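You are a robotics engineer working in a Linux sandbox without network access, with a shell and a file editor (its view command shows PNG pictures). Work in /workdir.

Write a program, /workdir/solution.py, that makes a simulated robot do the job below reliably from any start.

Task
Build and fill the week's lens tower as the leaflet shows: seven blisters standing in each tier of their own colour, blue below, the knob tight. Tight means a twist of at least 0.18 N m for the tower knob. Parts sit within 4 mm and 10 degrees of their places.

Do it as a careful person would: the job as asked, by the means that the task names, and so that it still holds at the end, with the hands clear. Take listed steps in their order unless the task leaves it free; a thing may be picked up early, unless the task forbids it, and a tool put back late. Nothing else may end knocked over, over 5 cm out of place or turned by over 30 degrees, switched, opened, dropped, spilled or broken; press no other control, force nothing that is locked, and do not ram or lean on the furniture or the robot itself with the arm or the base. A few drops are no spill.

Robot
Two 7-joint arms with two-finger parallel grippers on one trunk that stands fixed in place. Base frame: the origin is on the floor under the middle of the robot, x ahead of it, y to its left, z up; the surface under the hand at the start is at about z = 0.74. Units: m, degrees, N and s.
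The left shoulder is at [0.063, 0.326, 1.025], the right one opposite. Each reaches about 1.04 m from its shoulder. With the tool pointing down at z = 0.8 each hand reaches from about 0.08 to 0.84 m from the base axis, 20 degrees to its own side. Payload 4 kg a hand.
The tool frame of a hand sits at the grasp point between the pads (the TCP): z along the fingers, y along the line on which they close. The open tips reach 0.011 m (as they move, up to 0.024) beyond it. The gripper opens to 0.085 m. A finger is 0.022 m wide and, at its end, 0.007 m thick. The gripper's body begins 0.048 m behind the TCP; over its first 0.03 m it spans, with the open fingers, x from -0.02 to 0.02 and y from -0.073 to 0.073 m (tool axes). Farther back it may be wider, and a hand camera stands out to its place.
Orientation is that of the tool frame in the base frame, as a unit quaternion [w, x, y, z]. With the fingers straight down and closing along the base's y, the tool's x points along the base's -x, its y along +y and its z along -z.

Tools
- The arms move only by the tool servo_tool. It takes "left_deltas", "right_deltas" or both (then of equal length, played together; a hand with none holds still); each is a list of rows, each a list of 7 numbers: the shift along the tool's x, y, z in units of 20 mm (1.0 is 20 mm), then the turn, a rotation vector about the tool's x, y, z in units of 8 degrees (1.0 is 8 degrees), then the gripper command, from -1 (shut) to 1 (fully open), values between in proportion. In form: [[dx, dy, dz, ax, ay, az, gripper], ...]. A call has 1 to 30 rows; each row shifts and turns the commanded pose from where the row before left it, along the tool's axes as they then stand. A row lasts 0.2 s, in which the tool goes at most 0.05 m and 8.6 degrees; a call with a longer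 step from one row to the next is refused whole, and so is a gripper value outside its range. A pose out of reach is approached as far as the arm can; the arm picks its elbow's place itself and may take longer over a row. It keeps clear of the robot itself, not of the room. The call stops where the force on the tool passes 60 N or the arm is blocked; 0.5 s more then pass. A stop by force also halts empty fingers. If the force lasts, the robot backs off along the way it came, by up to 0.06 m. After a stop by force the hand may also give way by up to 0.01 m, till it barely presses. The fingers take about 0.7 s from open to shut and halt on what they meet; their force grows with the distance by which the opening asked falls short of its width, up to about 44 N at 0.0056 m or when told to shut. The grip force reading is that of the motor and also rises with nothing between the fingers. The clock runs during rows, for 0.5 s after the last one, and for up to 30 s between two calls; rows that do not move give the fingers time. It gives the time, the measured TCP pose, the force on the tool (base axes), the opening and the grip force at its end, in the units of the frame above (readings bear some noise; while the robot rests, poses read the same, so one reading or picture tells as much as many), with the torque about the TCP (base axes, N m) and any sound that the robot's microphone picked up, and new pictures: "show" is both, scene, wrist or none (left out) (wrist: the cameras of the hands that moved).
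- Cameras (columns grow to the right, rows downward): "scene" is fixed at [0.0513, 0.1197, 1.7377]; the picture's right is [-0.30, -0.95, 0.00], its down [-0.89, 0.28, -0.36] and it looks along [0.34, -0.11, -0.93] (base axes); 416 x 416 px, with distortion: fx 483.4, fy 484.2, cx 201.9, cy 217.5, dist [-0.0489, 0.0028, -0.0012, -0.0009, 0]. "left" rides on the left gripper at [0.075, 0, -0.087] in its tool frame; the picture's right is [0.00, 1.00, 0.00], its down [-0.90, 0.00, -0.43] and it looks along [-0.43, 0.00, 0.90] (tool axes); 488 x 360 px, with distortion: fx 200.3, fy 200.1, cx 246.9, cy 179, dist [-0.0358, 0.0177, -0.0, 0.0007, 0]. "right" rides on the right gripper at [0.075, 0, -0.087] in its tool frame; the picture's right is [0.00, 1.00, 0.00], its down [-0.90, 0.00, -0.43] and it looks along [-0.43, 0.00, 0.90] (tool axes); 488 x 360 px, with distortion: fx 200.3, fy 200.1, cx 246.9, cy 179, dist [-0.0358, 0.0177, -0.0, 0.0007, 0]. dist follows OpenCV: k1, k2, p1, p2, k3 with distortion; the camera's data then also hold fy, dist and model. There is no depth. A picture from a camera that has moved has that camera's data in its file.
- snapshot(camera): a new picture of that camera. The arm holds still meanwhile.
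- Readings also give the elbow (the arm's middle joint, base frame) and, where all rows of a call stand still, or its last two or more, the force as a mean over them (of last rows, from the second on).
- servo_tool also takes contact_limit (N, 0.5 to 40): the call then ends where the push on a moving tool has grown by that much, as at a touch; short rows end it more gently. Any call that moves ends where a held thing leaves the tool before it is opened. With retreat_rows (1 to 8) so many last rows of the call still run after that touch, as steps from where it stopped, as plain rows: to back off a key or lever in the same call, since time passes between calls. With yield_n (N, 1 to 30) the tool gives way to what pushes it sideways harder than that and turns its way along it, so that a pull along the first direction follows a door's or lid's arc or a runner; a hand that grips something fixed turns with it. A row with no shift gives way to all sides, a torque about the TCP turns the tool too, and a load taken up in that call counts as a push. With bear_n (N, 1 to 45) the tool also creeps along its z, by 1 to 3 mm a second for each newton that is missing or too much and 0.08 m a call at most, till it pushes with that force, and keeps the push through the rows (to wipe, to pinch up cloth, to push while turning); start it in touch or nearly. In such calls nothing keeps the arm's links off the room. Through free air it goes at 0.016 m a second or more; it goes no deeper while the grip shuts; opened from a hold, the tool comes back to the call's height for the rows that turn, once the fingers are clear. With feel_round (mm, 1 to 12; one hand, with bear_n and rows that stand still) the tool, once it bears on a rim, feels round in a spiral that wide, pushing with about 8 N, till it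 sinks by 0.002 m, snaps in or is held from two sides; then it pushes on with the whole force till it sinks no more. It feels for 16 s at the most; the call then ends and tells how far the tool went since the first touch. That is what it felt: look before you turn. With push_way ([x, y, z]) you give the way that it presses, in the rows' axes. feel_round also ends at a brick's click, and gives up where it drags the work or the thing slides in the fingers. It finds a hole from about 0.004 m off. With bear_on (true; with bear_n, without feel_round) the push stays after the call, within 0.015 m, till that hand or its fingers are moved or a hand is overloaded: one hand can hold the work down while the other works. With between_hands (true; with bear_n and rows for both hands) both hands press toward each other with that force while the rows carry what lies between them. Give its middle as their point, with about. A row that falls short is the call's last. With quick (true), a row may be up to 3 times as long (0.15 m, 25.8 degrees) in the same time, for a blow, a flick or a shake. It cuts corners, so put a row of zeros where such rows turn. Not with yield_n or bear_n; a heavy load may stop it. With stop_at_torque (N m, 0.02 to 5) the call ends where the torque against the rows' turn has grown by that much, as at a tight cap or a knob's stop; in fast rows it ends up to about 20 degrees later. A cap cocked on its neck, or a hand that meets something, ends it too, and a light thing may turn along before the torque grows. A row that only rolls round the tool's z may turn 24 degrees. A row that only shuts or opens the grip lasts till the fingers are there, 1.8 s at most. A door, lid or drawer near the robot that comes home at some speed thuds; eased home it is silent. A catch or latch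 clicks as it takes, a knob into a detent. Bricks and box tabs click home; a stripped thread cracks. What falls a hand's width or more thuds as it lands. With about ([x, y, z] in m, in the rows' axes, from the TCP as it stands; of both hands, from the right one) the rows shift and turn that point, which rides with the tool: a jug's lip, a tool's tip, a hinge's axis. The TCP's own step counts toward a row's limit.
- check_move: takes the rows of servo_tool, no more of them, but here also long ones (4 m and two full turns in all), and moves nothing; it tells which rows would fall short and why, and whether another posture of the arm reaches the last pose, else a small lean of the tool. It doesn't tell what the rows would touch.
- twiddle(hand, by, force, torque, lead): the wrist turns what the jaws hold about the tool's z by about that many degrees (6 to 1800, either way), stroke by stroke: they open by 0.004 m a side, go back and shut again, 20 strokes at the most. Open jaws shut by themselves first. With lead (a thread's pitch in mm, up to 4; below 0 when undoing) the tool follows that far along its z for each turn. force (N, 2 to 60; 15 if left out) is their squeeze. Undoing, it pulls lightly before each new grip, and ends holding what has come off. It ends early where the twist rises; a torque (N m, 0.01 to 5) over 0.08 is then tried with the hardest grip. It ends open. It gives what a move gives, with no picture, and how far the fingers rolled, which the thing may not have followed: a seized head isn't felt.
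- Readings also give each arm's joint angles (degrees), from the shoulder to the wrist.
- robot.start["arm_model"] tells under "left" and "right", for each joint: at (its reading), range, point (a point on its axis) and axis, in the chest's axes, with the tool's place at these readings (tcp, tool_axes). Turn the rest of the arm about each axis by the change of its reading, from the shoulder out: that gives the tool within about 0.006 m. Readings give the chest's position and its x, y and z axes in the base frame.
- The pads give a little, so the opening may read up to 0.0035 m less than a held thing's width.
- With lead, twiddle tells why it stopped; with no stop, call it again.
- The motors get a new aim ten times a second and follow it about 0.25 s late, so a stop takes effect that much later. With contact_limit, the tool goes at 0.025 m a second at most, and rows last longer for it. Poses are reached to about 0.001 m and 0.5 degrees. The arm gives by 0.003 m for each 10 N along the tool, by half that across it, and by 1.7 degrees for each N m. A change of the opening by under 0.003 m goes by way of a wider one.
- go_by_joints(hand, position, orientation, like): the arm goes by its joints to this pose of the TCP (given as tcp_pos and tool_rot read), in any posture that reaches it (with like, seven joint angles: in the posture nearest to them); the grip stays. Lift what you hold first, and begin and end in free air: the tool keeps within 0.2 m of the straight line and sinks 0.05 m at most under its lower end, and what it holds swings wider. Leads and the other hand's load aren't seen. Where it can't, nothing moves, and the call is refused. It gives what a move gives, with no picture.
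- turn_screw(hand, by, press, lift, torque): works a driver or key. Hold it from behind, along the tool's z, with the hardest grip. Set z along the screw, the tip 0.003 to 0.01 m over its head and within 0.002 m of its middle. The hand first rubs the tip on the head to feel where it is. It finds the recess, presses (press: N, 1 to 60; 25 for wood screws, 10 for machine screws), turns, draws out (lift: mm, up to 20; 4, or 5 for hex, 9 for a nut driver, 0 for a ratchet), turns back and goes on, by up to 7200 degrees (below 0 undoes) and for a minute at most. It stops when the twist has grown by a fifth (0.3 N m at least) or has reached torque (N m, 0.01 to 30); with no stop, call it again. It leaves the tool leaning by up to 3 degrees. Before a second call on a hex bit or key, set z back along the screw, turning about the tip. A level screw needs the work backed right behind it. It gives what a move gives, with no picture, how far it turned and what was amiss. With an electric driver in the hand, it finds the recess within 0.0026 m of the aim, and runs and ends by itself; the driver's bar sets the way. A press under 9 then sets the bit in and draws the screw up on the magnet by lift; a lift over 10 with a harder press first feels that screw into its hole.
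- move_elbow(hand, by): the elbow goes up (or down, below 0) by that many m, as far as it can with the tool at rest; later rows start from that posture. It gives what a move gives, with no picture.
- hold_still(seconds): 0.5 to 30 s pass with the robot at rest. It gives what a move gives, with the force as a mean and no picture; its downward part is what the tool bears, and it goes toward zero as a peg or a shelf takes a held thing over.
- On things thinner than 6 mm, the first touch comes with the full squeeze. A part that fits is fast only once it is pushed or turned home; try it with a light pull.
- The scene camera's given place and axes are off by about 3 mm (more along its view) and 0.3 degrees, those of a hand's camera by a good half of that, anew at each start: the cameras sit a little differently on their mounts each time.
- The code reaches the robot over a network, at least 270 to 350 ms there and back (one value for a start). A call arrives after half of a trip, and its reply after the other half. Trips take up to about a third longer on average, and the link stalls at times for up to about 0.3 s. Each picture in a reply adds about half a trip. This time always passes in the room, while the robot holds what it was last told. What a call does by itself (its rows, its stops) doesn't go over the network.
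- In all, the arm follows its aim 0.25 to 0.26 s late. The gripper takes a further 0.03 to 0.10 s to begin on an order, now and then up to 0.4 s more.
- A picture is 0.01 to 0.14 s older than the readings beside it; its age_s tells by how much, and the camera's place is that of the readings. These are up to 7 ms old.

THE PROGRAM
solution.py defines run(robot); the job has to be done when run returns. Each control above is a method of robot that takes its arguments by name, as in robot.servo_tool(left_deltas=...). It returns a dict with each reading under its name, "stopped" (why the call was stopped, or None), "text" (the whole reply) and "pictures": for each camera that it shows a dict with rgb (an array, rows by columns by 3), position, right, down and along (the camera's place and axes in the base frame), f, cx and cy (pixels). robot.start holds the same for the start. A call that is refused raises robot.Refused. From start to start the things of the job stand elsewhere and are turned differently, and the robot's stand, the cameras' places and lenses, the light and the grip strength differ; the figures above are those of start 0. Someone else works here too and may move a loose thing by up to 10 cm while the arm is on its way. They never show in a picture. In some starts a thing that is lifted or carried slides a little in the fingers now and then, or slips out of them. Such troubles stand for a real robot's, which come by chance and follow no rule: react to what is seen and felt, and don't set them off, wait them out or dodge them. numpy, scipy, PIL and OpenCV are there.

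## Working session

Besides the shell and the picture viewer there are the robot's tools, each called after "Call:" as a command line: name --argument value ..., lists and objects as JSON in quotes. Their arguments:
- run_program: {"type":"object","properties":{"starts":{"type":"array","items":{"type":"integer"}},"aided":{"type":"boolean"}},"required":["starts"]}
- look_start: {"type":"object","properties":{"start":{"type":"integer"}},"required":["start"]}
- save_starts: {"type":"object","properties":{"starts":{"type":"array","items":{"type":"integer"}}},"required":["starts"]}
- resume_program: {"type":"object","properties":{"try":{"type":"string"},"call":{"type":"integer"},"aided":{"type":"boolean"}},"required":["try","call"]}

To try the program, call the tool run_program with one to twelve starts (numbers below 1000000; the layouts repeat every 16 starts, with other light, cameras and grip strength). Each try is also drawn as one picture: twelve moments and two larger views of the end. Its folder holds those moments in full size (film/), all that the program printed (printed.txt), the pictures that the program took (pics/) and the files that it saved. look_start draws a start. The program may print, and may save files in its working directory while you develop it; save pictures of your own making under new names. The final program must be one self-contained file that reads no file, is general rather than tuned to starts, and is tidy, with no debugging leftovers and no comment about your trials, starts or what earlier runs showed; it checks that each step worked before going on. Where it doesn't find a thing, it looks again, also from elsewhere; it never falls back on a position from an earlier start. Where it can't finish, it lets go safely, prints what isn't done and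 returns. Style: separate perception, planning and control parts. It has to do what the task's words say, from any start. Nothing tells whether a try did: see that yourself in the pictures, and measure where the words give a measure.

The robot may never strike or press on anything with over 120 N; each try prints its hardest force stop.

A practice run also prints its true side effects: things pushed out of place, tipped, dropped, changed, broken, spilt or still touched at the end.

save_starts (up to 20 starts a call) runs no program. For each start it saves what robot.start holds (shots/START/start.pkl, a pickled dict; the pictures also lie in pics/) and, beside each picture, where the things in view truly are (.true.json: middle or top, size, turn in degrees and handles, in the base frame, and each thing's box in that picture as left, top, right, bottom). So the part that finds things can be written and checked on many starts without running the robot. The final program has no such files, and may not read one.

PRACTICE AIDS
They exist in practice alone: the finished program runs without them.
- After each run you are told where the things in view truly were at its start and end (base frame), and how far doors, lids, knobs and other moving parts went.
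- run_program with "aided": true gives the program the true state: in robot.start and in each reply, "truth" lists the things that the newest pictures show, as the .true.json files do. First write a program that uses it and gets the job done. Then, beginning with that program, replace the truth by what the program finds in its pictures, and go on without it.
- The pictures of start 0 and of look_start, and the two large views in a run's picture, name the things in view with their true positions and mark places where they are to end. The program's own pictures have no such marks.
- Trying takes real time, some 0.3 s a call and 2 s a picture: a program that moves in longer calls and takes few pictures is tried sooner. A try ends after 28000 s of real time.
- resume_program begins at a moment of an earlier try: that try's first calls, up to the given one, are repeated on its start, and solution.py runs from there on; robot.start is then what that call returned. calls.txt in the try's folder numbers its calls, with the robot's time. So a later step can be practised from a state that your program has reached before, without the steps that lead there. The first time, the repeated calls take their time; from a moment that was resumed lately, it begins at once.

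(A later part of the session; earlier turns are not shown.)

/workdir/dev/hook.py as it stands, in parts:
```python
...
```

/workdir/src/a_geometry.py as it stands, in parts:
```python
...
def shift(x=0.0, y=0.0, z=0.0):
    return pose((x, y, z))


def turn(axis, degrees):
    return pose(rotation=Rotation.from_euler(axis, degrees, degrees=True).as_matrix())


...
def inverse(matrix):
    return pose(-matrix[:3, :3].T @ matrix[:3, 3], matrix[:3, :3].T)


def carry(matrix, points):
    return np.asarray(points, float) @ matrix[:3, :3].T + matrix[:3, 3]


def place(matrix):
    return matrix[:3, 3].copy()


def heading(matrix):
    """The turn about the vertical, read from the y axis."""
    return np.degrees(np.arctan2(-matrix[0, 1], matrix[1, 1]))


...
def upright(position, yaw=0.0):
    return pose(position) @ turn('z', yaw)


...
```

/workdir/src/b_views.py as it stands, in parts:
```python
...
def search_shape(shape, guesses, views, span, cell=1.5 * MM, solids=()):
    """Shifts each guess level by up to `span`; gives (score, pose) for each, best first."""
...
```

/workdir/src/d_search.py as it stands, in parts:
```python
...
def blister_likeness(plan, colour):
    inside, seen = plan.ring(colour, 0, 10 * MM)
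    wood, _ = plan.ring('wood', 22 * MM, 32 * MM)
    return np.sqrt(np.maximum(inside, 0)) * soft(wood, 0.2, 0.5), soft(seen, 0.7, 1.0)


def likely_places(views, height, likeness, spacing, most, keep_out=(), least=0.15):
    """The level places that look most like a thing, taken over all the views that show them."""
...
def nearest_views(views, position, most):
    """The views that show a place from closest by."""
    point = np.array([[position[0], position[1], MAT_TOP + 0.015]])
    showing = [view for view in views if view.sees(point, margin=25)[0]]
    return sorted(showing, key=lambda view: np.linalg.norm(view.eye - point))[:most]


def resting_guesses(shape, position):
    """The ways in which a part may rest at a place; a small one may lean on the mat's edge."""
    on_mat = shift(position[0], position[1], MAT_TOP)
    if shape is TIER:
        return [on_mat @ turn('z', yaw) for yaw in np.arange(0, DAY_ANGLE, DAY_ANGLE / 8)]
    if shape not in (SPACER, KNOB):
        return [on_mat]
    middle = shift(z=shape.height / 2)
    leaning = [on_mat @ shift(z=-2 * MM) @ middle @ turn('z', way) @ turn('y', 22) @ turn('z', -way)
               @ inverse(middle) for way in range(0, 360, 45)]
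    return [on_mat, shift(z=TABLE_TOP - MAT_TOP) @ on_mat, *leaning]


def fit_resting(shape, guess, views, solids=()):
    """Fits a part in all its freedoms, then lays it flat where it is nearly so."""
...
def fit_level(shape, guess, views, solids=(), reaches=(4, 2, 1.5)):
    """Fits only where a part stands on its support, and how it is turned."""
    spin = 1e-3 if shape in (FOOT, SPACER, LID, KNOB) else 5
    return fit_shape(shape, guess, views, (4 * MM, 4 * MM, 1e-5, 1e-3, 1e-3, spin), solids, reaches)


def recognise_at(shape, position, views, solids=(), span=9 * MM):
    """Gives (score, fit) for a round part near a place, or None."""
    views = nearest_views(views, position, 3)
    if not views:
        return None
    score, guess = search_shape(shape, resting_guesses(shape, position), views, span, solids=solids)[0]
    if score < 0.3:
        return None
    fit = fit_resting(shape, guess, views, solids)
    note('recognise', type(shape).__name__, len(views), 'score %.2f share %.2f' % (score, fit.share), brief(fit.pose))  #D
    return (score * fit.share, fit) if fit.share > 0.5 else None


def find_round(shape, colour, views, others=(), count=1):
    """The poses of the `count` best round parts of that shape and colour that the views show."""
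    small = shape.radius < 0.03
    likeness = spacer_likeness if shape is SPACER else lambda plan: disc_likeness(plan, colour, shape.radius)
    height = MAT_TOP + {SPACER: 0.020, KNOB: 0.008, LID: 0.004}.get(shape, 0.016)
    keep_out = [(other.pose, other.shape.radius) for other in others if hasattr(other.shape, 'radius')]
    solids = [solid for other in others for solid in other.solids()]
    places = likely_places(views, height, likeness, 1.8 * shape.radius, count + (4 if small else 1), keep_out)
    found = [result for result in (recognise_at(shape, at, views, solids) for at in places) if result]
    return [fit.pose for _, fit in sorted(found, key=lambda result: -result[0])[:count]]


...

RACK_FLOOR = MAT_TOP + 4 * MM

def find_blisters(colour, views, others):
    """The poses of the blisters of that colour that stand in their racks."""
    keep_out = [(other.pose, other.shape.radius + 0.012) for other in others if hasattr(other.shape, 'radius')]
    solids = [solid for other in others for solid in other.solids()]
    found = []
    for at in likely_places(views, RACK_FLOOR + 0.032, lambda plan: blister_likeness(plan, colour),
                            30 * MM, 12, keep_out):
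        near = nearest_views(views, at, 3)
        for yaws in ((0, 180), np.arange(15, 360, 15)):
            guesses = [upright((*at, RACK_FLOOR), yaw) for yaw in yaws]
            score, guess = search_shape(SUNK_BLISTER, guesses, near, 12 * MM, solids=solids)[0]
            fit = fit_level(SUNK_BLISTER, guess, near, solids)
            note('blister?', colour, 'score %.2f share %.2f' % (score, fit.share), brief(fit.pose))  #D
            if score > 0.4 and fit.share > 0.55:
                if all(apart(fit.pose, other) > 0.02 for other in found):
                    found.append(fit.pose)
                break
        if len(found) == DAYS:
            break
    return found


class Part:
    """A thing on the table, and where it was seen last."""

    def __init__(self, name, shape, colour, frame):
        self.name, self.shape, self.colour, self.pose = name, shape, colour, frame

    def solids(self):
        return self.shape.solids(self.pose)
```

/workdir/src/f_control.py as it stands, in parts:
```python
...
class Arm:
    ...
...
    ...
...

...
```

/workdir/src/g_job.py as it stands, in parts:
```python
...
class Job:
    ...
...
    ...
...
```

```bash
    for height in lowest + np.arange(0, 0.3, 0.025):
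        rise, fall = at_height(start, height), at_height(end, height)
        across = between(rise, start_yaw, fall, end_yaw, step)
        if clearance(between(rise, start_yaw, fall, end_yaw, 0.015), points, solids) > 0.018:
            up = between(start, start_yaw, rise, start_yaw, step) if height > start[2, 3] + 2 * MM else []
            down = between(fall, end_yaw, end, end_yaw, step) if height > end[2, 3] + 2 * MM else []
            return up + ([rise] if up else []) + across + ([fall] if down else []) + down
    return None

E
cat > src/f_control.py <<'E'

# ======================================================================================
# Control
# ======================================================================================

WIDE_OPEN = 0.085
HOME_JOINTS = {'left': [-20, 20, -45, 95, 15, 75, 150], 'right': [-35, 20, -65, 95, 20, 78, 147]}


class Trouble(Exception):
    """A step did not work; the message says what was seen or felt."""


class Arm:
    """One arm with its gripper and its camera."""

    def __init__(self, robot, name):
        self.robot, self.name, self.side = robot, name, 1 if name == 'left' else -1
        self.mount, self.asked_opening, self.yaw = Mount(), WIDE_OPEN, 0.0
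        self.load, self.hold = None, None
        self.read(robot.start)

    def read(self, reply):
        w, x, y, z = reply[self.name + '_tool_rot']
        self.tool = pose(reply[self.name + '_tcp_pos'], Rotation.from_quat([x, y, z, w]).as_matrix())
        self.yaw += wrap(heading(self.tool) - self.yaw)
        self.opening = reply[self.name + '_opening']
        self.force = np.array(reply[self.name + '_ft_force'])
        self.joints = np.array(reply[self.name + '_joint angles'])
        return reply

    def look(self):
        picture = self.robot.snapshot(camera=self.name)['pictures'][self.name]
        return View(picture, self.tool, self.opening, self.mount)

    def points(self):
        """Points on the hand and on what it holds, in the tool's frame."""
        points = hand_points(self.opening if self.load else self.asked_opening)
        return np.vstack([points, carry(self.hold, skin_points(self.load.shape))]) if self.load else points

    def rows(self, tools):
        grip = float(np.clip(2 * self.asked_opening / WIDE_OPEN - 1, -1, 1))
        steps = [step_of(inverse(a) @ b) for a, b in zip([self.tool, *tools], tools)]
        return [[*map(float, step[:3] / 0.02), *map(float, np.degrees(step[3:]) / 8), grip] for step in steps]

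    def follow(self, tools, **options):
        """Runs through poses that are a row apart. Gives the reason of a stop, or None."""
        rows = self.rows(tools)
        for first in range(0, len(rows), 30):
            yaw = self.yaw + sum(wrap(heading(b) - heading(a))
                                 for a, b in zip([self.tool, *tools[first:]], tools[first:first + 30]))
            reply = self.robot.servo_tool(**{self.name + '_deltas': rows[first:first + 30]}, **options)
            self.yaw = (self.yaw + yaw) / 2 if reply['stopped'] else yaw
            self.read(reply)
            if reply['stopped']:
                return reply['stopped']
        return None

    def move(self, target, step=0.03, **options):
        """A straight move with little turning."""
        yaw = self.yaw + wrap(heading(target) - self.yaw)
        return self.follow(between(self.tool, self.yaw, target, yaw, step), **options)

    def rise(self, height, step=0.03):
        if height > self.tool[2, 3]:
            self.move(at_height(self.tool, height), step)

    def settle(self, target, within, tries=4):
        """Corrects the pose until it is level within `within` of the target."""
        for _ in range(tries):
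            if apart(self.tool, target) < within and abs(self.tool[2, 3] - target[2, 3]) < within + MM:
                break
            self.move(target)

    def route(self, target, solids):
        yaw = wound_yaw(target, self.side, self.yaw)
        return plan_route(self.tool, self.yaw, target, yaw, self.points(), solids, 0.03 if self.load else 0.045)

    def can_follow(self, tools):
        picks = np.unique(np.linspace(0, len(tools) - 1, min(len(tools), 30)).round().astype(int))
        try:
            reply = self.robot.check_move(**{self.name + '_deltas': self.rows([tools[i] for i in picks])})
        except self.robot.Refused:
            return False
        return 'every row is in reach' in reply['text']

    def drive(self, route):
        stopped = self.follow(route)
        miss = step_of(inverse(route[-1]) @ self.tool)
        if stopped or np.linalg.norm(miss[:3]) > 0.012 or np.linalg.norm(miss[3:]) > np.radians(4):
            raise Trouble(f'the {self.name} arm did not arrive ({stopped or "out of reach"})')

    def set_opening(self, opening):
        self.asked_opening = opening
        self.follow([self.tool])

    def go_home(self):
        """Goes to the arm's own side, elbow up, with the last joint unwound."""
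        self.read(self.robot.go_by_joints(hand=self.name, position=[0.42, self.side * 0.27, 1.07],
                                          orientation=[0, 0, 1, 0], like=HOME_JOINTS[self.name]))
        self.yaw = heading(self.tool)

    def rest_pose(self):
        return shift(0.36, self.side * 0.46, 1.06) @ attitude(self.side * 75)

E
cat > src/g_job.py <<'E'

# ======================================================================================
# The job
# ======================================================================================

class Job:
    def __init__(self, robot):
        self.robot = robot
        self.left, self.right = Arm(robot, 'left'), Arm(robot, 'right')
        self.loose, self.fixtures = [], []
        self.foot, self.stack, self.filled = None, [], []

    # ---- what stands where ----

    def solids(self, without=()):
        parts = [*self.loose, *self.fixtures, *([self.foot] if self.foot else []), *self.stack, *self.filled]
        return [solid for part in parts if part not in without for solid in part.solids()]

    def arm_for(self, part):
        """The arm on that part's side; the other one makes way."""
        arm, other = (self.left, self.right) if part.pose[1, 3] > self.foot.pose[1, 3] else (self.right, self.left)
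        self.make_way(other)
        return arm

    def make_way(self, arm):
        if apart(arm.tool, arm.rest_pose()) > 0.02:
            self.travel(arm, [arm.rest_pose()])

    def travel(self, arm, targets, then=None):
        """Goes to the first of the targets that the arm can reach, and gives its number."""
        solids = self.solids()
        for number, target in enumerate(targets):
            route = arm.route(target, solids)
            if route and arm.can_follow(route + ([then[number]] if then else [])):
                arm.drive(route)
                return number
            note('no way', number, route is None, brief(target))  #D
        raise Trouble(f'the {arm.name} arm finds no way')

    def effort(self, arm, tool):
        return strain(tool, arm.side) + abs(wound_yaw(tool, arm.side, arm.yaw) - arm.yaw) / 400

    def look_at(self, arm, position, distance=0.27, slant=8.0):
        """A picture of a place from above."""
        solids, points = self.solids(), arm.points()
        tools = [look_pose(position, distance + extra, yaw, lean, slant + lean)
                 for extra in (0, 0.06) for lean in (0, 20) for yaw in range(0, 360, 30)]
        costs = [self.effort(arm, tool) + (number // 12) * 0.4 + 5 * soft(clearance([tool], points, solids), 0.025, 0)
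                 for number, tool in enumerate(tools)]
        self.travel(arm, [tools[i] for i in np.argsort(costs)[:8]])
        return arm.look()

    def survey(self):
        views = []
        for arm in (self.left, self.right):
            arm.go_home()
            for x in (0.30, 0.50):
                self.travel(arm, [look_pose((x, arm.side * 0.2, 1.12), 0, 0)])
                views.append(arm.look())
            self.make_way(arm)
        return views

    def calibrate(self, arm, tier):
        """Learns how the camera sits from views of a tier all round; gives those views."""
        views = []
        rounds = [(30, 0.27, 0), (110, 0.19, 0), (200, 0.27, -12), (290, 0.19, 0)]
        for yaw, distance, lean in rounds * 3:
            solids = self.solids()
            tools = [look_pose(place(tier.pose) + UP * TIER.deck, distance + extra, arm.side * yaw, lean, 12)
                     for extra in (0, 0.04, 0.08, 0.12)]
            self.travel(arm, [tool for tool in tools if clearance([tool], arm.points(), solids) > 0.02])
            view = arm.look()
            found = find_round(TIER, tier.colour, [view], [self.foot])
            if not found:
                raise Trouble(f'the {tier.name} is out of sight')
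            if apart(found[0], tier.pose) > 7 * MM or abs(wrap(heading(found[0]) - heading(tier.pose), DAY_ANGLE)) > 3:
                views, tier.pose = [], found[0]
            views.append(view)
            if len(views) == len(rounds):
                fit = fit_shape(TIER, tier.pose, views, (5 * MM, 5 * MM, 5 * MM, 4, 4, 5), self.foot.solids(),
                                (5, 4, 3, 2, 1.5, 1.5), arm.mount)
                note('mount', arm.name, arm.mount.error[:3] * 1e3, np.degrees(arm.mount.error[3:]), np.round(fit.shares, 2), brief(fit.pose))  #D
                if min(fit.shares) > 0.6:
                    tier.pose = fit_resting(TIER, fit.pose, views).pose
                    return views
                views, arm.mount.error = [], np.zeros(6)
        raise Trouble(f'the views of the {tier.name} do not agree')

    def take_stock(self):
        views = self.survey()

        def add(name, shape, colour, count=1):
            others = [*self.loose, *self.fixtures, *([self.foot] if self.foot else [])]
            parts = [Part(name, shape, colour, frame) for frame in find_round(shape, colour, views, others, count)]
            if len(parts) < count:
                raise Trouble(f'no {name} in sight')
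            return parts

        self.foot, = add('foot', FOOT, 'dark')
        leaflet = find_leaflet(views, self.foot.pose)
        if leaflet is not None:
            self.fixtures.append(Part('leaflet', LEAFLET, 'white', leaflet))
        for name, shape, colour, count in (('blue tier', TIER, 'blue', 1), ('purple tier', TIER, 'purple', 1),
                                           ('lid', LID, 'white', 1), ('spacer', SPACER, 'white', 2),
                                           ('knob', KNOB, 'dark', 1)):
            self.loose += add(name, shape, colour, count)
        for colour in ('purple', 'blue'):
            tier = self.named(colour + ' tier')[0]
            arm = self.arm_for(tier)
            near = self.calibrate(arm, tier)
            near += [view for view in views if view.mount is arm.mount]
            for frame in find_blisters(colour, near, [*self.loose, self.foot]):
                self.loose.append(Part(colour + ' blister', SUNK_BLISTER, colour, frame))
                self.fixtures.append(Part('rack', RACK, 'wood', frame))
        self.check_tower(arm, self.look_at(arm, place(self.foot.pose), 0.33, 3))

    def named(self, name):
        return [part for part in self.loose if part.name == name]

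    def check_tower(self, arm, view, hiding=()):
        """Measures the tower anew, by its top tier or else by its foot."""
        tiers = [part for part in self.stack if part.shape is TIER]
        mark = tiers[-1] if tiers else self.foot
        solids = [*self.solids(without=[mark, self.foot]), *(self.foot.masks(self.foot.pose) if tiers else []), *hiding]
        guess = search_shape(mark.shape, [mark.pose @ turn('z', yaw) for yaw in ((0, -4, 4, -8, 8) if tiers else (0,))],
                             [view], 6 * MM, solids=solids)[0][1]
        fit = fit_level(mark.shape, guess, [view], solids)
        note('tower', mark.name, 'share %.2f n %d' % (fit.share, fit.count), 'moved', (place(fit.pose) - place(mark.pose)) * 1e3, '%.1f' % wrap(heading(fit.pose) - heading(mark.pose)))  #D
        if fit.share < 0.5 or fit.count < 30:
            raise Trouble('the tower is not where it was')
        moved = pose(place(fit.pose) - place(mark.pose))
        spun = fit.pose @ inverse(mark.pose)
        for part in [self.foot, *self.stack, *self.filled]:
            part.pose = (spun if part is mark or (part.colour == mark.colour and tiers) else moved) @ part.pose
        if not tiers and not hiding:
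            self.foot.pose = self.foot.pose @ turn('z', foot_heading([view], self.foot.pose))
            note('foot', brief(self.foot.pose))  #D

    # ---- the round parts ----

    def examine(self, arm, part):
        """Looks at a loose round part from above, and follows it if it has been moved."""
        for _ in range(3):
            view = self.look_at(arm, place(part.pose) + UP * part.shape.height)
            others = [other for other in [*self.loose, *self.fixtures, self.foot] if other is not part]
            found = recognise_at(part.shape, place(part.pose), [view], self.solids(without=[part]))
            if found:
                part.pose = found[1].pose
                return view
            frames = find_round(part.shape, part.colour, [view], others)
            if frames:
                part.pose = frames[0]
        raise Trouble(f'the {part.name} is out of sight')

    def pick_up(self, part, least_lean):
        shape, width = part.shape, 2 * part.shape.hub_radius
        floor = shape.height - 13 * MM if shape in (SPACER, KNOB) else shape.deck + 1.5 * MM
        for _ in range(4):
            arm = self.arm_for(part)
            arm.asked_opening = width + 0.016
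            overhead = self.examine(arm, part)
            solids, points = self.solids(without=[part]), arm.points()
            level = part.pose @ turn('z', -heading(part.pose))
            grips = [(lean, inverse(part.pose) @ level @ turn('z', yaw) @ pinch(width, floor, lean))
                     for lean in sorted({least_lean, max(least_lean, 15), max(least_lean, 28)}) for yaw in range(0, 360, 15)]
            costs = [self.effort(arm, part.pose @ grip) + (lean - least_lean) / 25
                     + 10 * soft(clearance([part.pose @ grip], points, solids), 0.012, -0.01) for lean, grip in grips]
            grips = [grips[i][1] for i in np.argsort(costs)[:10]]
            grip = grips[self.travel(arm, [part.pose @ shift(z=0.05) @ grip for grip in grips],
                                     [part.pose @ grip for grip in grips])]
            note('grip', part.name, brief(part.pose @ grip), 'costs', np.sort(costs)[:3], 'clear %.1f' % (1e3 * clearance([part.pose @ grip], points, solids)), arm.joints)  #D
            fit = fit_resting(shape, part.pose, [overhead, arm.look()], solids)
            note('pregrasp', part.name, np.round(fit.shares, 2), brief(fit.pose))  #D
            if min(fit.shares) < 0.5:
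                continue
            part.pose = fit.pose
            arm.move(part.pose @ shift(z=0.022) @ grip)
            if arm.move(part.pose @ grip, 4 * MM, contact_limit=5):
                note('touched on the way down', arm.force)  #D
                arm.move(part.pose @ shift(z=0.05) @ grip)
                continue
            arm.settle(part.pose @ grip, 0.7 * MM)
            arm.set_opening(0)
            note('closed %.1f' % (arm.opening * 1e3), arm.force, (place(inverse(part.pose @ grip) @ arm.tool)) * 1e3)  #D
            if abs(arm.opening - width + MM) > 3.5 * MM:
                arm.set_opening(width + 0.016)
                arm.move(part.pose @ shift(z=0.05) @ grip)
                continue
            hold = inverse(arm.tool) @ part.pose
            arm.load, arm.hold = part, shift(y=-hold[1, 3]) @ hold
            self.loose.remove(part)
            arm.rise(arm.tool[2, 3] + 0.03, 0.01)
            self.check_hold(arm, arm.look())  #D
            return arm
        raise Trouble(f'the {part.name} could not be picked up')

    def check_hold(self, arm, view):
        """Measures how the part in the hand sits."""
        shape = arm.load.shape
        fit = fit_shape(shape, arm.tool @ arm.hold, [view], (2 * MM, 2 * MM, 1 * MM, 3, 3, 5 if shape is TIER else 1e-3))
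        change = step_of(inverse(arm.hold) @ inverse(arm.tool) @ fit.pose)
        note('hold', arm.load.name, 'op %.1f share %.2f n %d' % (arm.opening * 1e3, fit.share, fit.count), change[:3] * 1e3, np.degrees(change[3:]), 'in tool', place(inverse(arm.tool) @ fit.pose) * 1e3 - place(arm.hold) * 1e3)  #D
        return fit

    def stack_top(self):
        return FOOT.height + sum(part.shape.height for part in self.stack)

    def thread(self, part, least_lean):
        """Picks a part up and lowers it down the post onto the stack."""
        arm = self.pick_up(part, least_lean)
        shape = part.shape
        level = self.stack_top()
        above = shift(z=FOOT.stud_top + 0.022 - level)
        turns = [turn('z', yaw) for yaw in np.arange(0, 360, DAY_ANGLE if shape is TIER else 15)]

        def seat(spin):
            return self.foot.pose @ shift(z=level) @ spin @ inverse(arm.hold)

        solids = self.solids(without=[self.foot, *self.stack, *self.filled])
        turns.sort(key=lambda spin: self.effort(arm, seat(spin)) + strain(above @ seat(spin), arm.side)
                   + 10 * soft(clearance([seat(spin)], hand_points(arm.opening), solids), 0.012, -0.01))
        spin = turns[self.travel(arm, [above @ seat(spin) for spin in turns], [seat(spin) for spin in turns])]
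        view = arm.look()
        fit = self.check_hold(arm, view)
        if fit.share > 0.6 and shape in (TIER, LID):
            arm.hold = inverse(arm.tool) @ fit.pose
        self.check_tower(arm, view, shape.solids(arm.tool @ arm.hold))
        note('post clearance %.1f' % (1e3 * clearance([seat(spin)], hand_points(arm.opening), self.solids())), arm.joints)  #D
        arm.settle(shift(z=-0.016) @ above @ seat(spin), 0.7 * MM)
        for _ in range(8):
            stopped = arm.move(shift(z=-2 * MM) @ seat(spin), 3 * MM, contact_limit=6)
            gap = arm.tool[2, 3] - seat(spin)[2, 3]
            note('lower', part.name, stopped, 'gap', (place(arm.tool) - place(seat(spin))) * 1e3, 'F', arm.force, 'op %.1f' % (arm.opening * 1e3))  #D
            if gap < 2 * MM:
                break
            self.check_hold(arm, arm.look())  #D
            arm.settle(shift(z=gap + 2 * MM) @ seat(spin), 0.5 * MM)
        else:
            raise Trouble(f'the {part.name} does not go down the post')
        if shape is KNOB:
            raise Trouble('knob')  #D
        part.pose = self.foot.pose @ shift(z=level) @ spin
        self.stack.append(part)
        arm.load = None
        arm.set_opening(arm.opening + 0.012)
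        arm.rise(arm.tool[2, 3] + FOOT.stud_top + 0.02 - level - shape.height)
        self.check_tower(arm, arm.look())

    # ---- the blisters ----

    def pick_blister(self, arm, part, lean):
        grip = shift(y=BLISTER.plate / 2 - BLISTER.half_depth) @ turn('z', 180) @ pinch(0, 30.5 * MM, lean)
        arm.asked_opening = 0.016
        self.travel(arm, [part.pose @ shift(z=0.04) @ grip], [part.pose @ grip])
        view = arm.look()
        guess = search_shape(part.shape, [part.pose], [view], 5 * MM, MM)[0][1]
        fit = fit_level(part.shape, guess, [view])
        note('rack', part.name, 'share %.2f' % fit.share, (place(fit.pose) - place(part.pose)) * 1e3, brief(fit.pose))  #D
        if fit.share < 0.5:
            raise Trouble('blister not there')
        part.pose = fit.pose
        arm.move(part.pose @ shift(z=0.019) @ grip)
        if arm.move(part.pose @ grip, 4 * MM, contact_limit=4):
            raise Trouble('touched the blister')
        arm.settle(part.pose @ grip, 0.7 * MM)
        arm.set_opening(0)
        note('closed %.1f' % (arm.opening * 1e3), arm.force, place(inverse(part.pose) @ arm.tool @ inverse(grip)) * 1e3)  #D
        error = inverse(part.pose) @ arm.tool @ inverse(grip)
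        arm.load, arm.hold = part, inverse(grip) @ shift(-error[0, 3], 0, -error[2, 3])
        self.loose.remove(part)
        arm.rise(arm.tool[2, 3] + 0.05, 0.01)
        if arm.opening < 1.2 * MM:
            raise Trouble('blister lost')
        fit = self.check_blister(arm, arm.look())
        if fit.share > 0.6:
            arm.hold = inverse(arm.tool) @ fit.pose

    def check_blister(self, arm, view):
        fit = fit_shape(BLISTER_FACE, arm.tool @ arm.hold, [view], (1.5 * MM, 1.5 * MM, 1e-5, 1e-3, 1e-3, 1e-3), reaches=(3, 2, 1.5))
        note('held blister op %.1f share %.2f' % (arm.opening * 1e3, fit.share), place(inverse(arm.tool @ arm.hold) @ fit.pose) * 1e3)  #D
        return fit

    def insert_blister(self, arm, tier, day):
        part = arm.load

        def seat(height=0.0):
            return shift(z=height) @ tier.pose @ TIER.seat(day) @ inverse(arm.hold)

        depth = TIER.deck - TIER.slot_floor
        self.travel(arm, [seat(depth + 0.04)], [seat()])
        for height, within in ((depth + 0.006, 1.5 * MM), (None, None)):
            view = arm.look()
            self.check_blister(arm, view)  #D
            if arm.opening < 1.2 * MM:
                raise Trouble('blister lost')
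            self.check_tower(arm, view, BLISTER.solids(arm.tool @ arm.hold))
            if height:
                arm.move(seat(height), 0.015)
        for _ in range(8):
            arm.settle(seat(depth + 1.5 * MM), 0.4 * MM)
            before = place(inverse(seat()) @ arm.tool)  #D
            stopped = arm.move(seat(depth - 4 * MM), 1.5 * MM, contact_limit=2.5)
            error = place(inverse(tier.pose @ TIER.seat(day)) @ arm.tool @ arm.hold)
            note('engage', day, bool(stopped), 'from', before[:2] * 1e3, 'at', error * 1e3, 'F', arm.force)  #D
            if error[2] < depth - 2 * MM:
                break
            arm.look()  #D
        else:
            raise Trouble('the blister does not go into its slot')
        stopped = arm.move(seat(0.5 * MM), 3 * MM, contact_limit=4)
        note('seated', bool(stopped), place(inverse(tier.pose @ TIER.seat(day)) @ arm.tool @ arm.hold) * 1e3, 'F', arm.force)  #D
        part.pose, arm.load = tier.pose @ TIER.seat(day), None
        self.filled.append(part)
        arm.set_opening(0.014)
        arm.rise(arm.tool[2, 3] + 0.035)
        arm.look()  #D

    def fill(self, tier):
        for day in range(DAYS):
            part = self.named(tier.colour + ' blister')[0]
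            arm = self.arm_for(part)
            self.pick_blister(arm, part, 8 if tier is self.stack[0] else 0)
            self.insert_blister(arm, tier, day)

    def build(self):
        self.take_stock()
        for colour, tier_lean, spacer_lean in (('blue', 34, 26), ('purple', 10, 0)):
            tier = self.named(colour + ' tier')[0]
            self.thread(tier, tier_lean)
            self.fill(tier)
            side = 1 if colour == 'blue' else -1
            self.thread(max(self.named('spacer'), key=lambda part: side * part.pose[1, 3]), spacer_lean)
        self.thread(self.named('lid')[0], 0)
        self.thread(self.named('knob')[0], 0)


def run(robot):
    try:
        Job(robot).build()
    except Trouble as trouble:
        print('Not done:', trouble)
E
cat > dev/hook.py <<'E'

# ---------------- development hooks ----------------
import pickle as _pk, traceback as _tb, time as _tm
np.set_printoptions(precision=1, suppress=True, linewidth=200)
_S = {'t': 0.0, 'n': 0, 'pic': 0, 'log': [], 'f': None, 'job': None}
def brief(f): return '(%.1f %.1f %.1f y%.1f t%.1f)' % (*(place(f) * 1e3), heading(f), tilt(f))
def note(*a):
    t = '[%d %.0f p%d] ' % (_S['n'], _S['t'], _S['pic']) + ' '.join(str(x) for x in a)
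    if _S['f']: _S['f'].write(t + '\n'); _S['f'].flush()
    elif _S.get('echo'): print(t)
class _Proxy:
    def __init__(s, r): s._r = r; s.start = r.start; s.Refused = r.Refused
    def __getattr__(s, name):
        def call(**k):
            _S['n'] += 1
            try: rep = getattr(s._r, name)(**k)
            except s.Refused as e:
                note('REFUSED', name, str(e)[:300]); _S['log'].append({'name': name, 'args': k, 'refused': str(e)}); raise
            _S['t'] = rep.get('time', _S['t'])
            e = {'name': name, 'args': k, 'reply': {a: b for a, b in rep.items() if a != 'pictures'}, 'pics': {}}
            for c, p in (rep.get('pictures') or {}).items():
                _S['pic'] += 1
                e['pics'][c] = {**{a: b for a, b in p.items() if a != 'rgb'}, 'no': _S['pic']}
            j = _S['job']
            if e['pics'] and j is not None and k.get('camera') in ('left', 'right'):
                a = getattr(j, k['camera'])
                e['state'] = dict(tool=a.tool, opening=a.opening, mount=a.mount.error.copy(), hold=a.hold if a.load else None, load=a.load.name if a.load else None,
                                  parts=[(p.name, type(p.shape).__name__, p.pose) for p in [*j.loose, *j.fixtures, *j.stack, *j.filled, j.foot] if p is not None and p.pose is not None])
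            if name == 'check_move' and 'every row' not in rep['text']: note('check', rep['text'][:260].replace('\n', ' '))
            if name in ('twiddle', 'go_by_joints') or (rep.get('stopped') and 'contact_limit' not in k): note(name, 'stopped', rep.get('stopped'))
            for key in rep:
                if 'sound' in key and rep[key]: note('SOUND', rep[key])
            _S['log'].append(e)
            return rep
        return call
_init = Job.__init__
def _init2(self, robot): _init(self, robot); _S['job'] = self
Job.__init__ = _init2
_run = run
def run(robot):
    _S['f'] = open('notes.txt', 'w'); t0 = _tm.process_time()
    try: _run(_Proxy(robot))
    except Exception:
        note(_tb.format_exc()); print(_tb.format_exc()[-500:])
    note('end cpu %.0f' % (_tm.process_time() - t0))
    _pk.dump(_S['log'], open('log.pkl', 'wb'))
E
cat > dev/build.py <<'E'
import glob,sys,re
s=''.join(open(f).read() for f in sorted(glob.glob('/workdir/src/*.py')))
if len(sys.argv)>1 and sys.argv[1]=='final':
    s=''.join(l for l in s.splitlines(True) if not l.rstrip().endswith('#D'))
else:
    s+=open('/workdir/dev/hook.py').read()
    for f in sys.argv[1:]: s+=open(f).read()
compile(s,'solution.py','exec')
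open('/workdir/solution.py','w').write(s); print(len(s.splitlines()),'lines')
E
python - <<'E'
s=open('/workdir/dev/env.py').read()
s=s.replace("np.set_printoptions(","exec(open('/workdir/dev/hook.py').read()); _S['echo']=True\nnp.set_printoptions(",1)
open('/workdir/dev/env.py','w').write(s)
E
cat > tmp/m7.py <<'E'
exec(open('/workdir/dev/env.py').read())
import time
for st in map(int,sys.argv[2:]):
    _S['echo']=int(sys.argv[1]); t0=time.time()
    M={h:Mount() for h in('left','right')}
    views=[oldview(f'runs/006_start{st}/{h}_survey{x}.pkl',M[h]) for h in ('left','right') for x in (0.3,0.5)]
    foot=Part('foot',FOOT,'dark',find_round(FOOT,'dark',views)[0]); lf=find_leaflet(views,foot.pose); P=[foot,Part('l',LEAFLET,'',lf)]; out=[brief(lf)]
    for name, shape, colour, count in (('blue tier', TIER, 'blue', 1), ('purple tier', TIER, 'purple', 1),('lid', LID, 'white', 1), ('spacer', SPACER, 'white', 2),('knob', KNOB, 'dark', 1)):
        fs=find_round(shape,colour,views,P,count); P+=[Part(name,shape,colour,f) for f in fs]
        if shape in(SPACER,KNOB) or not fs: out+=[name]+[brief(f) for f in fs]
    near=[oldview(f'runs/006_start{st}/left_tier{i}.pkl',M['left']) for i in (0,2,3,4)]
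    t1=time.time()
    fit_shape(TIER,P[2].pose,near,(.005,.005,.005,4,4,5),mount=M['left'])
    b=find_blisters('blue',near+views[:2],P)
    print(st,*out,len(b),'%.0f %.0f s'%(t1-t0,time.time()-t1))
E
python tmp/m7.py 0 0 2 4 5 7 8 9 11 12 14 17 22
```

```text
/dev/vda        252G  1.7G   80G   3% /
000_left.json
000_left.png
000_right.json
000_right.png
000_scene.json
1 1.9 s go_by_joints
2 3.8 s go_by_joints
3 5.5 s servo_tool
4 5.8 s snapshot
5 8.4 s servo_tool
5.8M	runs/006_start2/pics
2.4M	runs/006_start2/film
0 (632.4 51.7 744.0 y0.5 t0.0) spacer (312.0 -315.5 744.6 y0.0 t18.4) (237.8 356.1 745.6 y-3.6 t24.4) knob (550.5 -259.6 748.0 y-0.0 t0.0) 7 7 2 s
2 (709.5 -8.0 744.0 y1.2 t0.0) spacer (398.0 -329.1 744.3 y-0.0 t18.5) (590.0 281.2 748.0 y0.0 t0.0) knob (335.9 -306.9 748.0 y-0.0 t0.0) 7 7 2 s
4 (627.9 -46.2 744.0 y10.3 t0.0) spacer (275.6 -277.4 745.3 y-0.0 t20.0) (552.1 331.0 748.0 y0.0 t0.0) knob (283.8 -45.7 748.0 y-0.0 t0.0) 6 8 3 s
5 (708.4 38.7 744.0 y-16.4 t0.0) spacer (422.8 -350.6 740.0 y0.0 t0.0) (511.5 277.8 748.0 y0.0 t0.0) knob (302.5 -306.8 748.0 y0.0 t0.0) 6 8 3 s
7 (654.9 76.5 744.0 y-6.1 t0.0) spacer (479.1 341.9 748.0 y-0.0 t0.0) (267.8 -277.5 743.6 y0.0 t17.5) knob (598.9 -202.8 740.0 y0.0 t0.0) 7 8 2 s
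8 (744.0 -20.6 744.0 y4.7 t0.0) spacer (390.1 -248.7 747.2 y-1.0 t16.2) (676.4 318.7 745.2 y-0.3 t19.7) knob (488.6 -295.8 740.0 y-0.0 t0.0) 7 7 3 s
9 (645.0 -23.5 744.0 y-10.3 t0.0) spacer (571.0 230.2 747.3 y0.0 t28.3) (400.4 -428.3 740.0 y0.0 t0.0) knob (272.6 -149.6 748.1 y0.1 t8.7) 7 7 5 s
11 (721.4 -51.2 744.0 y3.3 t0.0) spacer (384.6 -412.3 738.2 y-0.4 t10.9) (656.0 213.8 748.0 y0.0 t0.0) knob (540.9 -428.5 740.0 y-0.0 t0.0) 7 7 2 s
12 (675.9 92.7 744.0 y-0.0 t0.0) spacer (302.6 341.1 746.8 y0.0 t22.1) (301.3 -219.9 748.0 y0.0 t0.0) knob (428.1 -312.3 740.0 y0.0 t0.0) 6 7 3 s
14 (705.4 24.1 744.0 y6.0 t0.0) spacer (699.1 310.0 740.0 y0.1 t0.0) (704.9 -263.7 740.0 y-0.0 t0.0) knob (663.7 -316.8 740.0 y-0.0 t0.0) 6 8 3 s
17 (658.9 99.0 744.0 y-14.0 t0.0) spacer (530.4 329.8 748.0 y0.0 t0.0) (474.9 -262.4 748.0 y0.2 t0.0) knob (361.3 -274.7 748.7 y0.3 t8.8) 7 8 2 sTraceback (most recent call last):
  File "/workdir/tmp/m7.py", line 7, in <module>
    foot=Part('foot',FOOT,'dark',find_round(FOOT,'dark',views)[0]); lf=find_leaflet(views,foot.pose); P=[foot,Part('l',LEAFLET,'',lf)]; out=[brief(lf)]
                                 ~~~~~~~~~~~~~~~~~~~~~~~~~~~~~^^^
IndexError: list index out of range
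```

```bash
cd /workdir && python tmp/m7.py 1 22 2>&1 | head -5; python tmp/m7.py 1 4 12 | cut -c12-120 | grep -v -e 'share 0.[0-3]'
```

```text
[0 0 p0] recognise Foot 3 score 0.60 share 0.37 (469.3 48.7 740.0 y-0.0 t0.0)
Traceback (most recent call last):
  File "/workdir/tmp/m7.py", line 7, in <module>
    foot=Part('foot',FOOT,'dark',find_round(FOOT,'dark',views)[0]); lf=find_leaflet(views,foot.pose); P=[foot,Part('l',LEAFLET,'',lf)]; out=[brief(lf)]
                                 ~~~~~~~~~~~~~~~~~~~~~~~~~~~~~^^^
cognise Foot 3 score 0.58 share 0.60 (467.5 49.1 746.0 y-0.0 t2.8)
cognise Tier 3 score 0.73 share 0.69 (491.5 217.1 748.0 y25.7 t0.0)
cognise Tier 3 score 0.73 share 0.57 (494.8 -119.3 748.0 y25.7 t0.0)
cognise Lid 2 score 0.77 share 0.59 (285.3 55.5 748.0 y0.0 t0.0)
cognise Spacer 1 score 0.60 share 0.96 (275.6 -277.4 745.3 y-0.0 t20.0)
cognise Spacer 2 score 0.65 share 0.85 (552.1 331.0 748.0 y0.0 t0.0)
cognise Knob 2 score 0.62 share 0.63 (283.8 -45.7 748.0 y-0.0 t0.0)
ister? blue score 0.75 share 0.93 (374.1 164.8 752.0 y1.9 t0.0)
ister? blue score 0.38 share 0.44 (637.0 -14.6 752.0 y-4.2 t0.0)
ister? blue score 0.56 share 0.45 (625.8 1.6 752.0 y72.5 t0.0)
ister? blue score 0.74 share 0.74 (295.4 191.2 752.0 y3.1 t0.0)
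ister? blue score 0.71 share 0.82 (374.6 216.8 752.0 y2.0 t0.0)
ister? blue score 0.71 share 0.91 (294.7 294.9 752.0 y-2.1 t0.0)
ister? blue score 0.70 share 0.92 (295.1 243.1 752.0 y-0.1 t0.0)
ister? blue score 0.65 share 0.81 (374.9 320.5 752.0 y-1.3 t0.0)
6.2 744.0 y10.3 t0.0) spacer (275.6 -277.4 745.3 y-0.0 t20.0) (552.1 331.0 748.0 y0.0 t0.0) knob (283.8 -45.7
cognise Foot 3 score 0.71 share 0.80 (519.3 50.3 748.0 y0.0 t0.0)
cognise Tier 3 score 0.82 share 0.94 (552.2 215.7 748.0 y1.4 t0.0)
cognise Tier 3 score 0.80 share 0.96 (545.2 -118.3 748.0 y25.9 t0.0)
cognise Lid 2 score 0.85 share 0.98 (354.5 49.7 748.0 y0.0 t0.0)
cognise Spacer 1 score 0.70 share 1.00 (301.3 -219.9 748.0 y0.0 t0.0)
cognise Spacer 1 score 0.73 share 1.00 (302.6 341.1 746.8 y0.0 t22.1)
cognise Knob 2 score 0.71 share 0.94 (428.1 -312.3 740.0 y0.0 t0.0)
cognise Knob 1 score 0.38 share 0.44 (650.1 478.0 745.5 y2.5 t32.9)
ister? blue score 0.79 share 1.00 (425.4 163.4 752.0 y1.9 t0.0)
ister? blue score 0.74 share 0.82 (346.0 189.0 752.0 y1.6 t0.0)
ister? blue score 0.76 share 0.97 (425.6 215.5 752.0 y1.0 t0.0)
ister? blue score 0.76 share 1.00 (345.5 240.7 752.0 y0.3 t0.0)
ister? blue score 0.73 share 0.73 (343.9 293.0 752.0 y-0.4 t0.0)
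ister? blue score 0.75 share 0.89 (425.2 267.2 752.0 y0.1 t0.0)
2.7 744.0 y-0.0 t0.0) spacer (302.6 341.1 746.8 y0.0 t22.1) (301.3 -219.9 748.0 y0.0 t0.0) knob (428.1 -312.3
```

```bash
cd /workdir && python - <<'E'
s=open('src/d_search.py').read()
s=s.replace('''    views = nearest_views(views, position, 3)
    if not views:
        return None
''','''    views = nearest_views(views, position, 4)
    views = [view for view in views if view.mount is views[0].mount][:3]
    if not views:
        return None
''')
s=s.replace('''    on_mat = shift(position[0], position[1], MAT_TOP)
    if shape is TIER:
        return [on_mat @ turn('z', yaw) for yaw in np.arange(0, DAY_ANGLE, DAY_ANGLE / 8)]
    if shape not in (SPACER, KNOB):
        return [on_mat]
''','''    on_mat, on_table = (shift(position[0], position[1], z) for z in (MAT_TOP, TABLE_TOP))
    if shape is TIER:
        return [base @ turn('z', yaw) for base in (on_mat, on_table) for yaw in np.arange(8) * DAY_ANGLE / 8]
    if shape not in (SPACER, KNOB):
        return [on_mat, on_table]
''').replace("[on_mat, shift(z=TABLE_TOP - MAT_TOP) @ on_mat, *leaning]","[on_mat, on_table, *leaning]")
a=s.index("    found = []\n    for at in likely_places"); b=s.index("class Part:")
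s=s[:a]+'''    places = likely_places(views, RACK_FLOOR + 0.032, lambda plan: blister_likeness(plan, colour),
                           30 * MM, 12, keep_out)
    found = []
    while places and len(found) < DAYS:
        at = places.pop(0)
        near = nearest_views(views, at, 3)
        if not near or any(np.hypot(*(other[:2, 3] - at)) < 0.025 for other in found):
            continue
        for yaws in ((0, 180), np.arange(15, 360, 15)):
            guesses = [upright((*at, RACK_FLOOR), yaw) for yaw in yaws]
            score, guess = search_shape(SUNK_BLISTER, guesses, near, 12 * MM, solids=solids)[0]
            if score < 0.25:
                break
            fit = fit_level(SUNK_BLISTER, guess, near, solids)
            note('blister?', colour, 'score %.2f share %.2f' % (score, fit.share), brief(fit.pose))  #D
            if score > 0.5 and fit.share > 0.5:
                found.append(fit.pose)
                places = [carry(fit.pose, (0, y, 0))[:2] for y in (-RACK_PITCH, RACK_PITCH)] + places
                break
    return found


'''+s[b:]
s=s.replace("RACK_FLOOR = MAT_TOP + 4 * MM","RACK_FLOOR, RACK_PITCH = MAT_TOP + 4 * MM, 52 * MM")
s=s.replace("if hasattr(other.shape, 'radius')]\n    solids = [solid for other in others for solid in other.solids()]\n    places = likely_places(views, RACK","if hasattr(other.shape, 'radius')]\n    keep_out += [(other.pose @ shift(0.08, y), 0.1) for other in others if other.shape is LEAFLET\n                 for y in (-0.15, -0.05, 0.05, 0.15)]\n    solids = [solid for other in others for solid in other.solids()]\n    places = likely_places(views, RACK")
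open('src/d_search.py','w').write(s)
s=open('src/g_job.py').read()
s=s.replace('''            fit = fit_resting(shape, part.pose, [overhead, arm.look()], solids)
            note('pregrasp', part.name, np.round(fit.shares, 2), brief(fit.pose))  #D
            if min(fit.shares) < 0.5:
                continue
            part.pose = fit.pose
''','''            found = recognise_at(shape, place(part.pose), [overhead, arm.look()], solids)
            note('pregrasp', part.name, found and (np.round(found[1].shares, 2), brief(found[1].pose)))  #D
            if not found or min(found[1].shares) < 0.5:
                continue
            grip = inverse(found[1].pose) @ found[1].pose @ turn('z', heading(part.pose) - heading(found[1].pose)) @ grip
            part.pose = found[1].pose
''').replace("inverse(found[1].pose) @ found[1].pose @ turn","turn")
s=s.replace("find_blisters(colour, near, [*self.loose, self.foot])","find_blisters(colour, near, [*self.loose, *self.fixtures, self.foot])")
s=s.replace('''        self.check_tower(arm, self.look_at(arm, place(self.foot.pose), 0.33, 3))
''','''        view = self.look_at(arm, place(self.foot.pose), 0.33, 3)
        found = recognise_at(FOOT, place(self.foot.pose), [view, *near[:4]])
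        self.foot.pose = found[1].pose
        self.check_tower(arm, view)
''')
open('src/g_job.py','w').write(s)
E
python tmp/m7.py 0 4 5 12 14 22 | cut -c1-200; python dev/build.py
```

```text
4 (627.0 -46.2 744.0 y10.6 t0.0) spacer (275.6 -277.4 745.3 y-0.0 t20.0) (552.1 331.0 748.0 y0.0 t0.0) knob (286.9 -43.4 740.0 y-0.0 t0.0) 7 8 2 s
5 (708.4 38.7 744.0 y-16.4 t0.0) spacer (422.8 -350.6 740.0 y0.0 t0.0) (511.5 277.8 748.0 y0.0 t0.0) knob (302.5 -306.8 748.0 y0.0 t0.0) 7 7 2 s
12 (675.9 92.7 744.0 y-0.0 t0.0) spacer (302.6 341.1 746.8 y0.0 t22.1) (301.3 -219.9 748.0 y0.0 t0.0) knob (428.1 -312.3 740.0 y0.0 t0.0) 7 7 2 s
14 (705.4 23.8 744.0 y6.1 t0.0) spacer (699.1 310.0 740.0 y0.1 t0.0) (704.9 -263.7 740.0 y-0.0 t0.0) knob (663.8 -316.8 740.0 y-0.0 t0.0) 7 8 2 s
22 (613.9 -23.5 744.0 y-5.8 t0.0) spacer (302.6 343.8 747.1 y0.0 t20.9) (557.6 -267.1 748.0 y-0.0 t0.0) knob (468.1 -329.7 740.0 y-0.0 t0.0) 7 8 2 s
1441 lines
```

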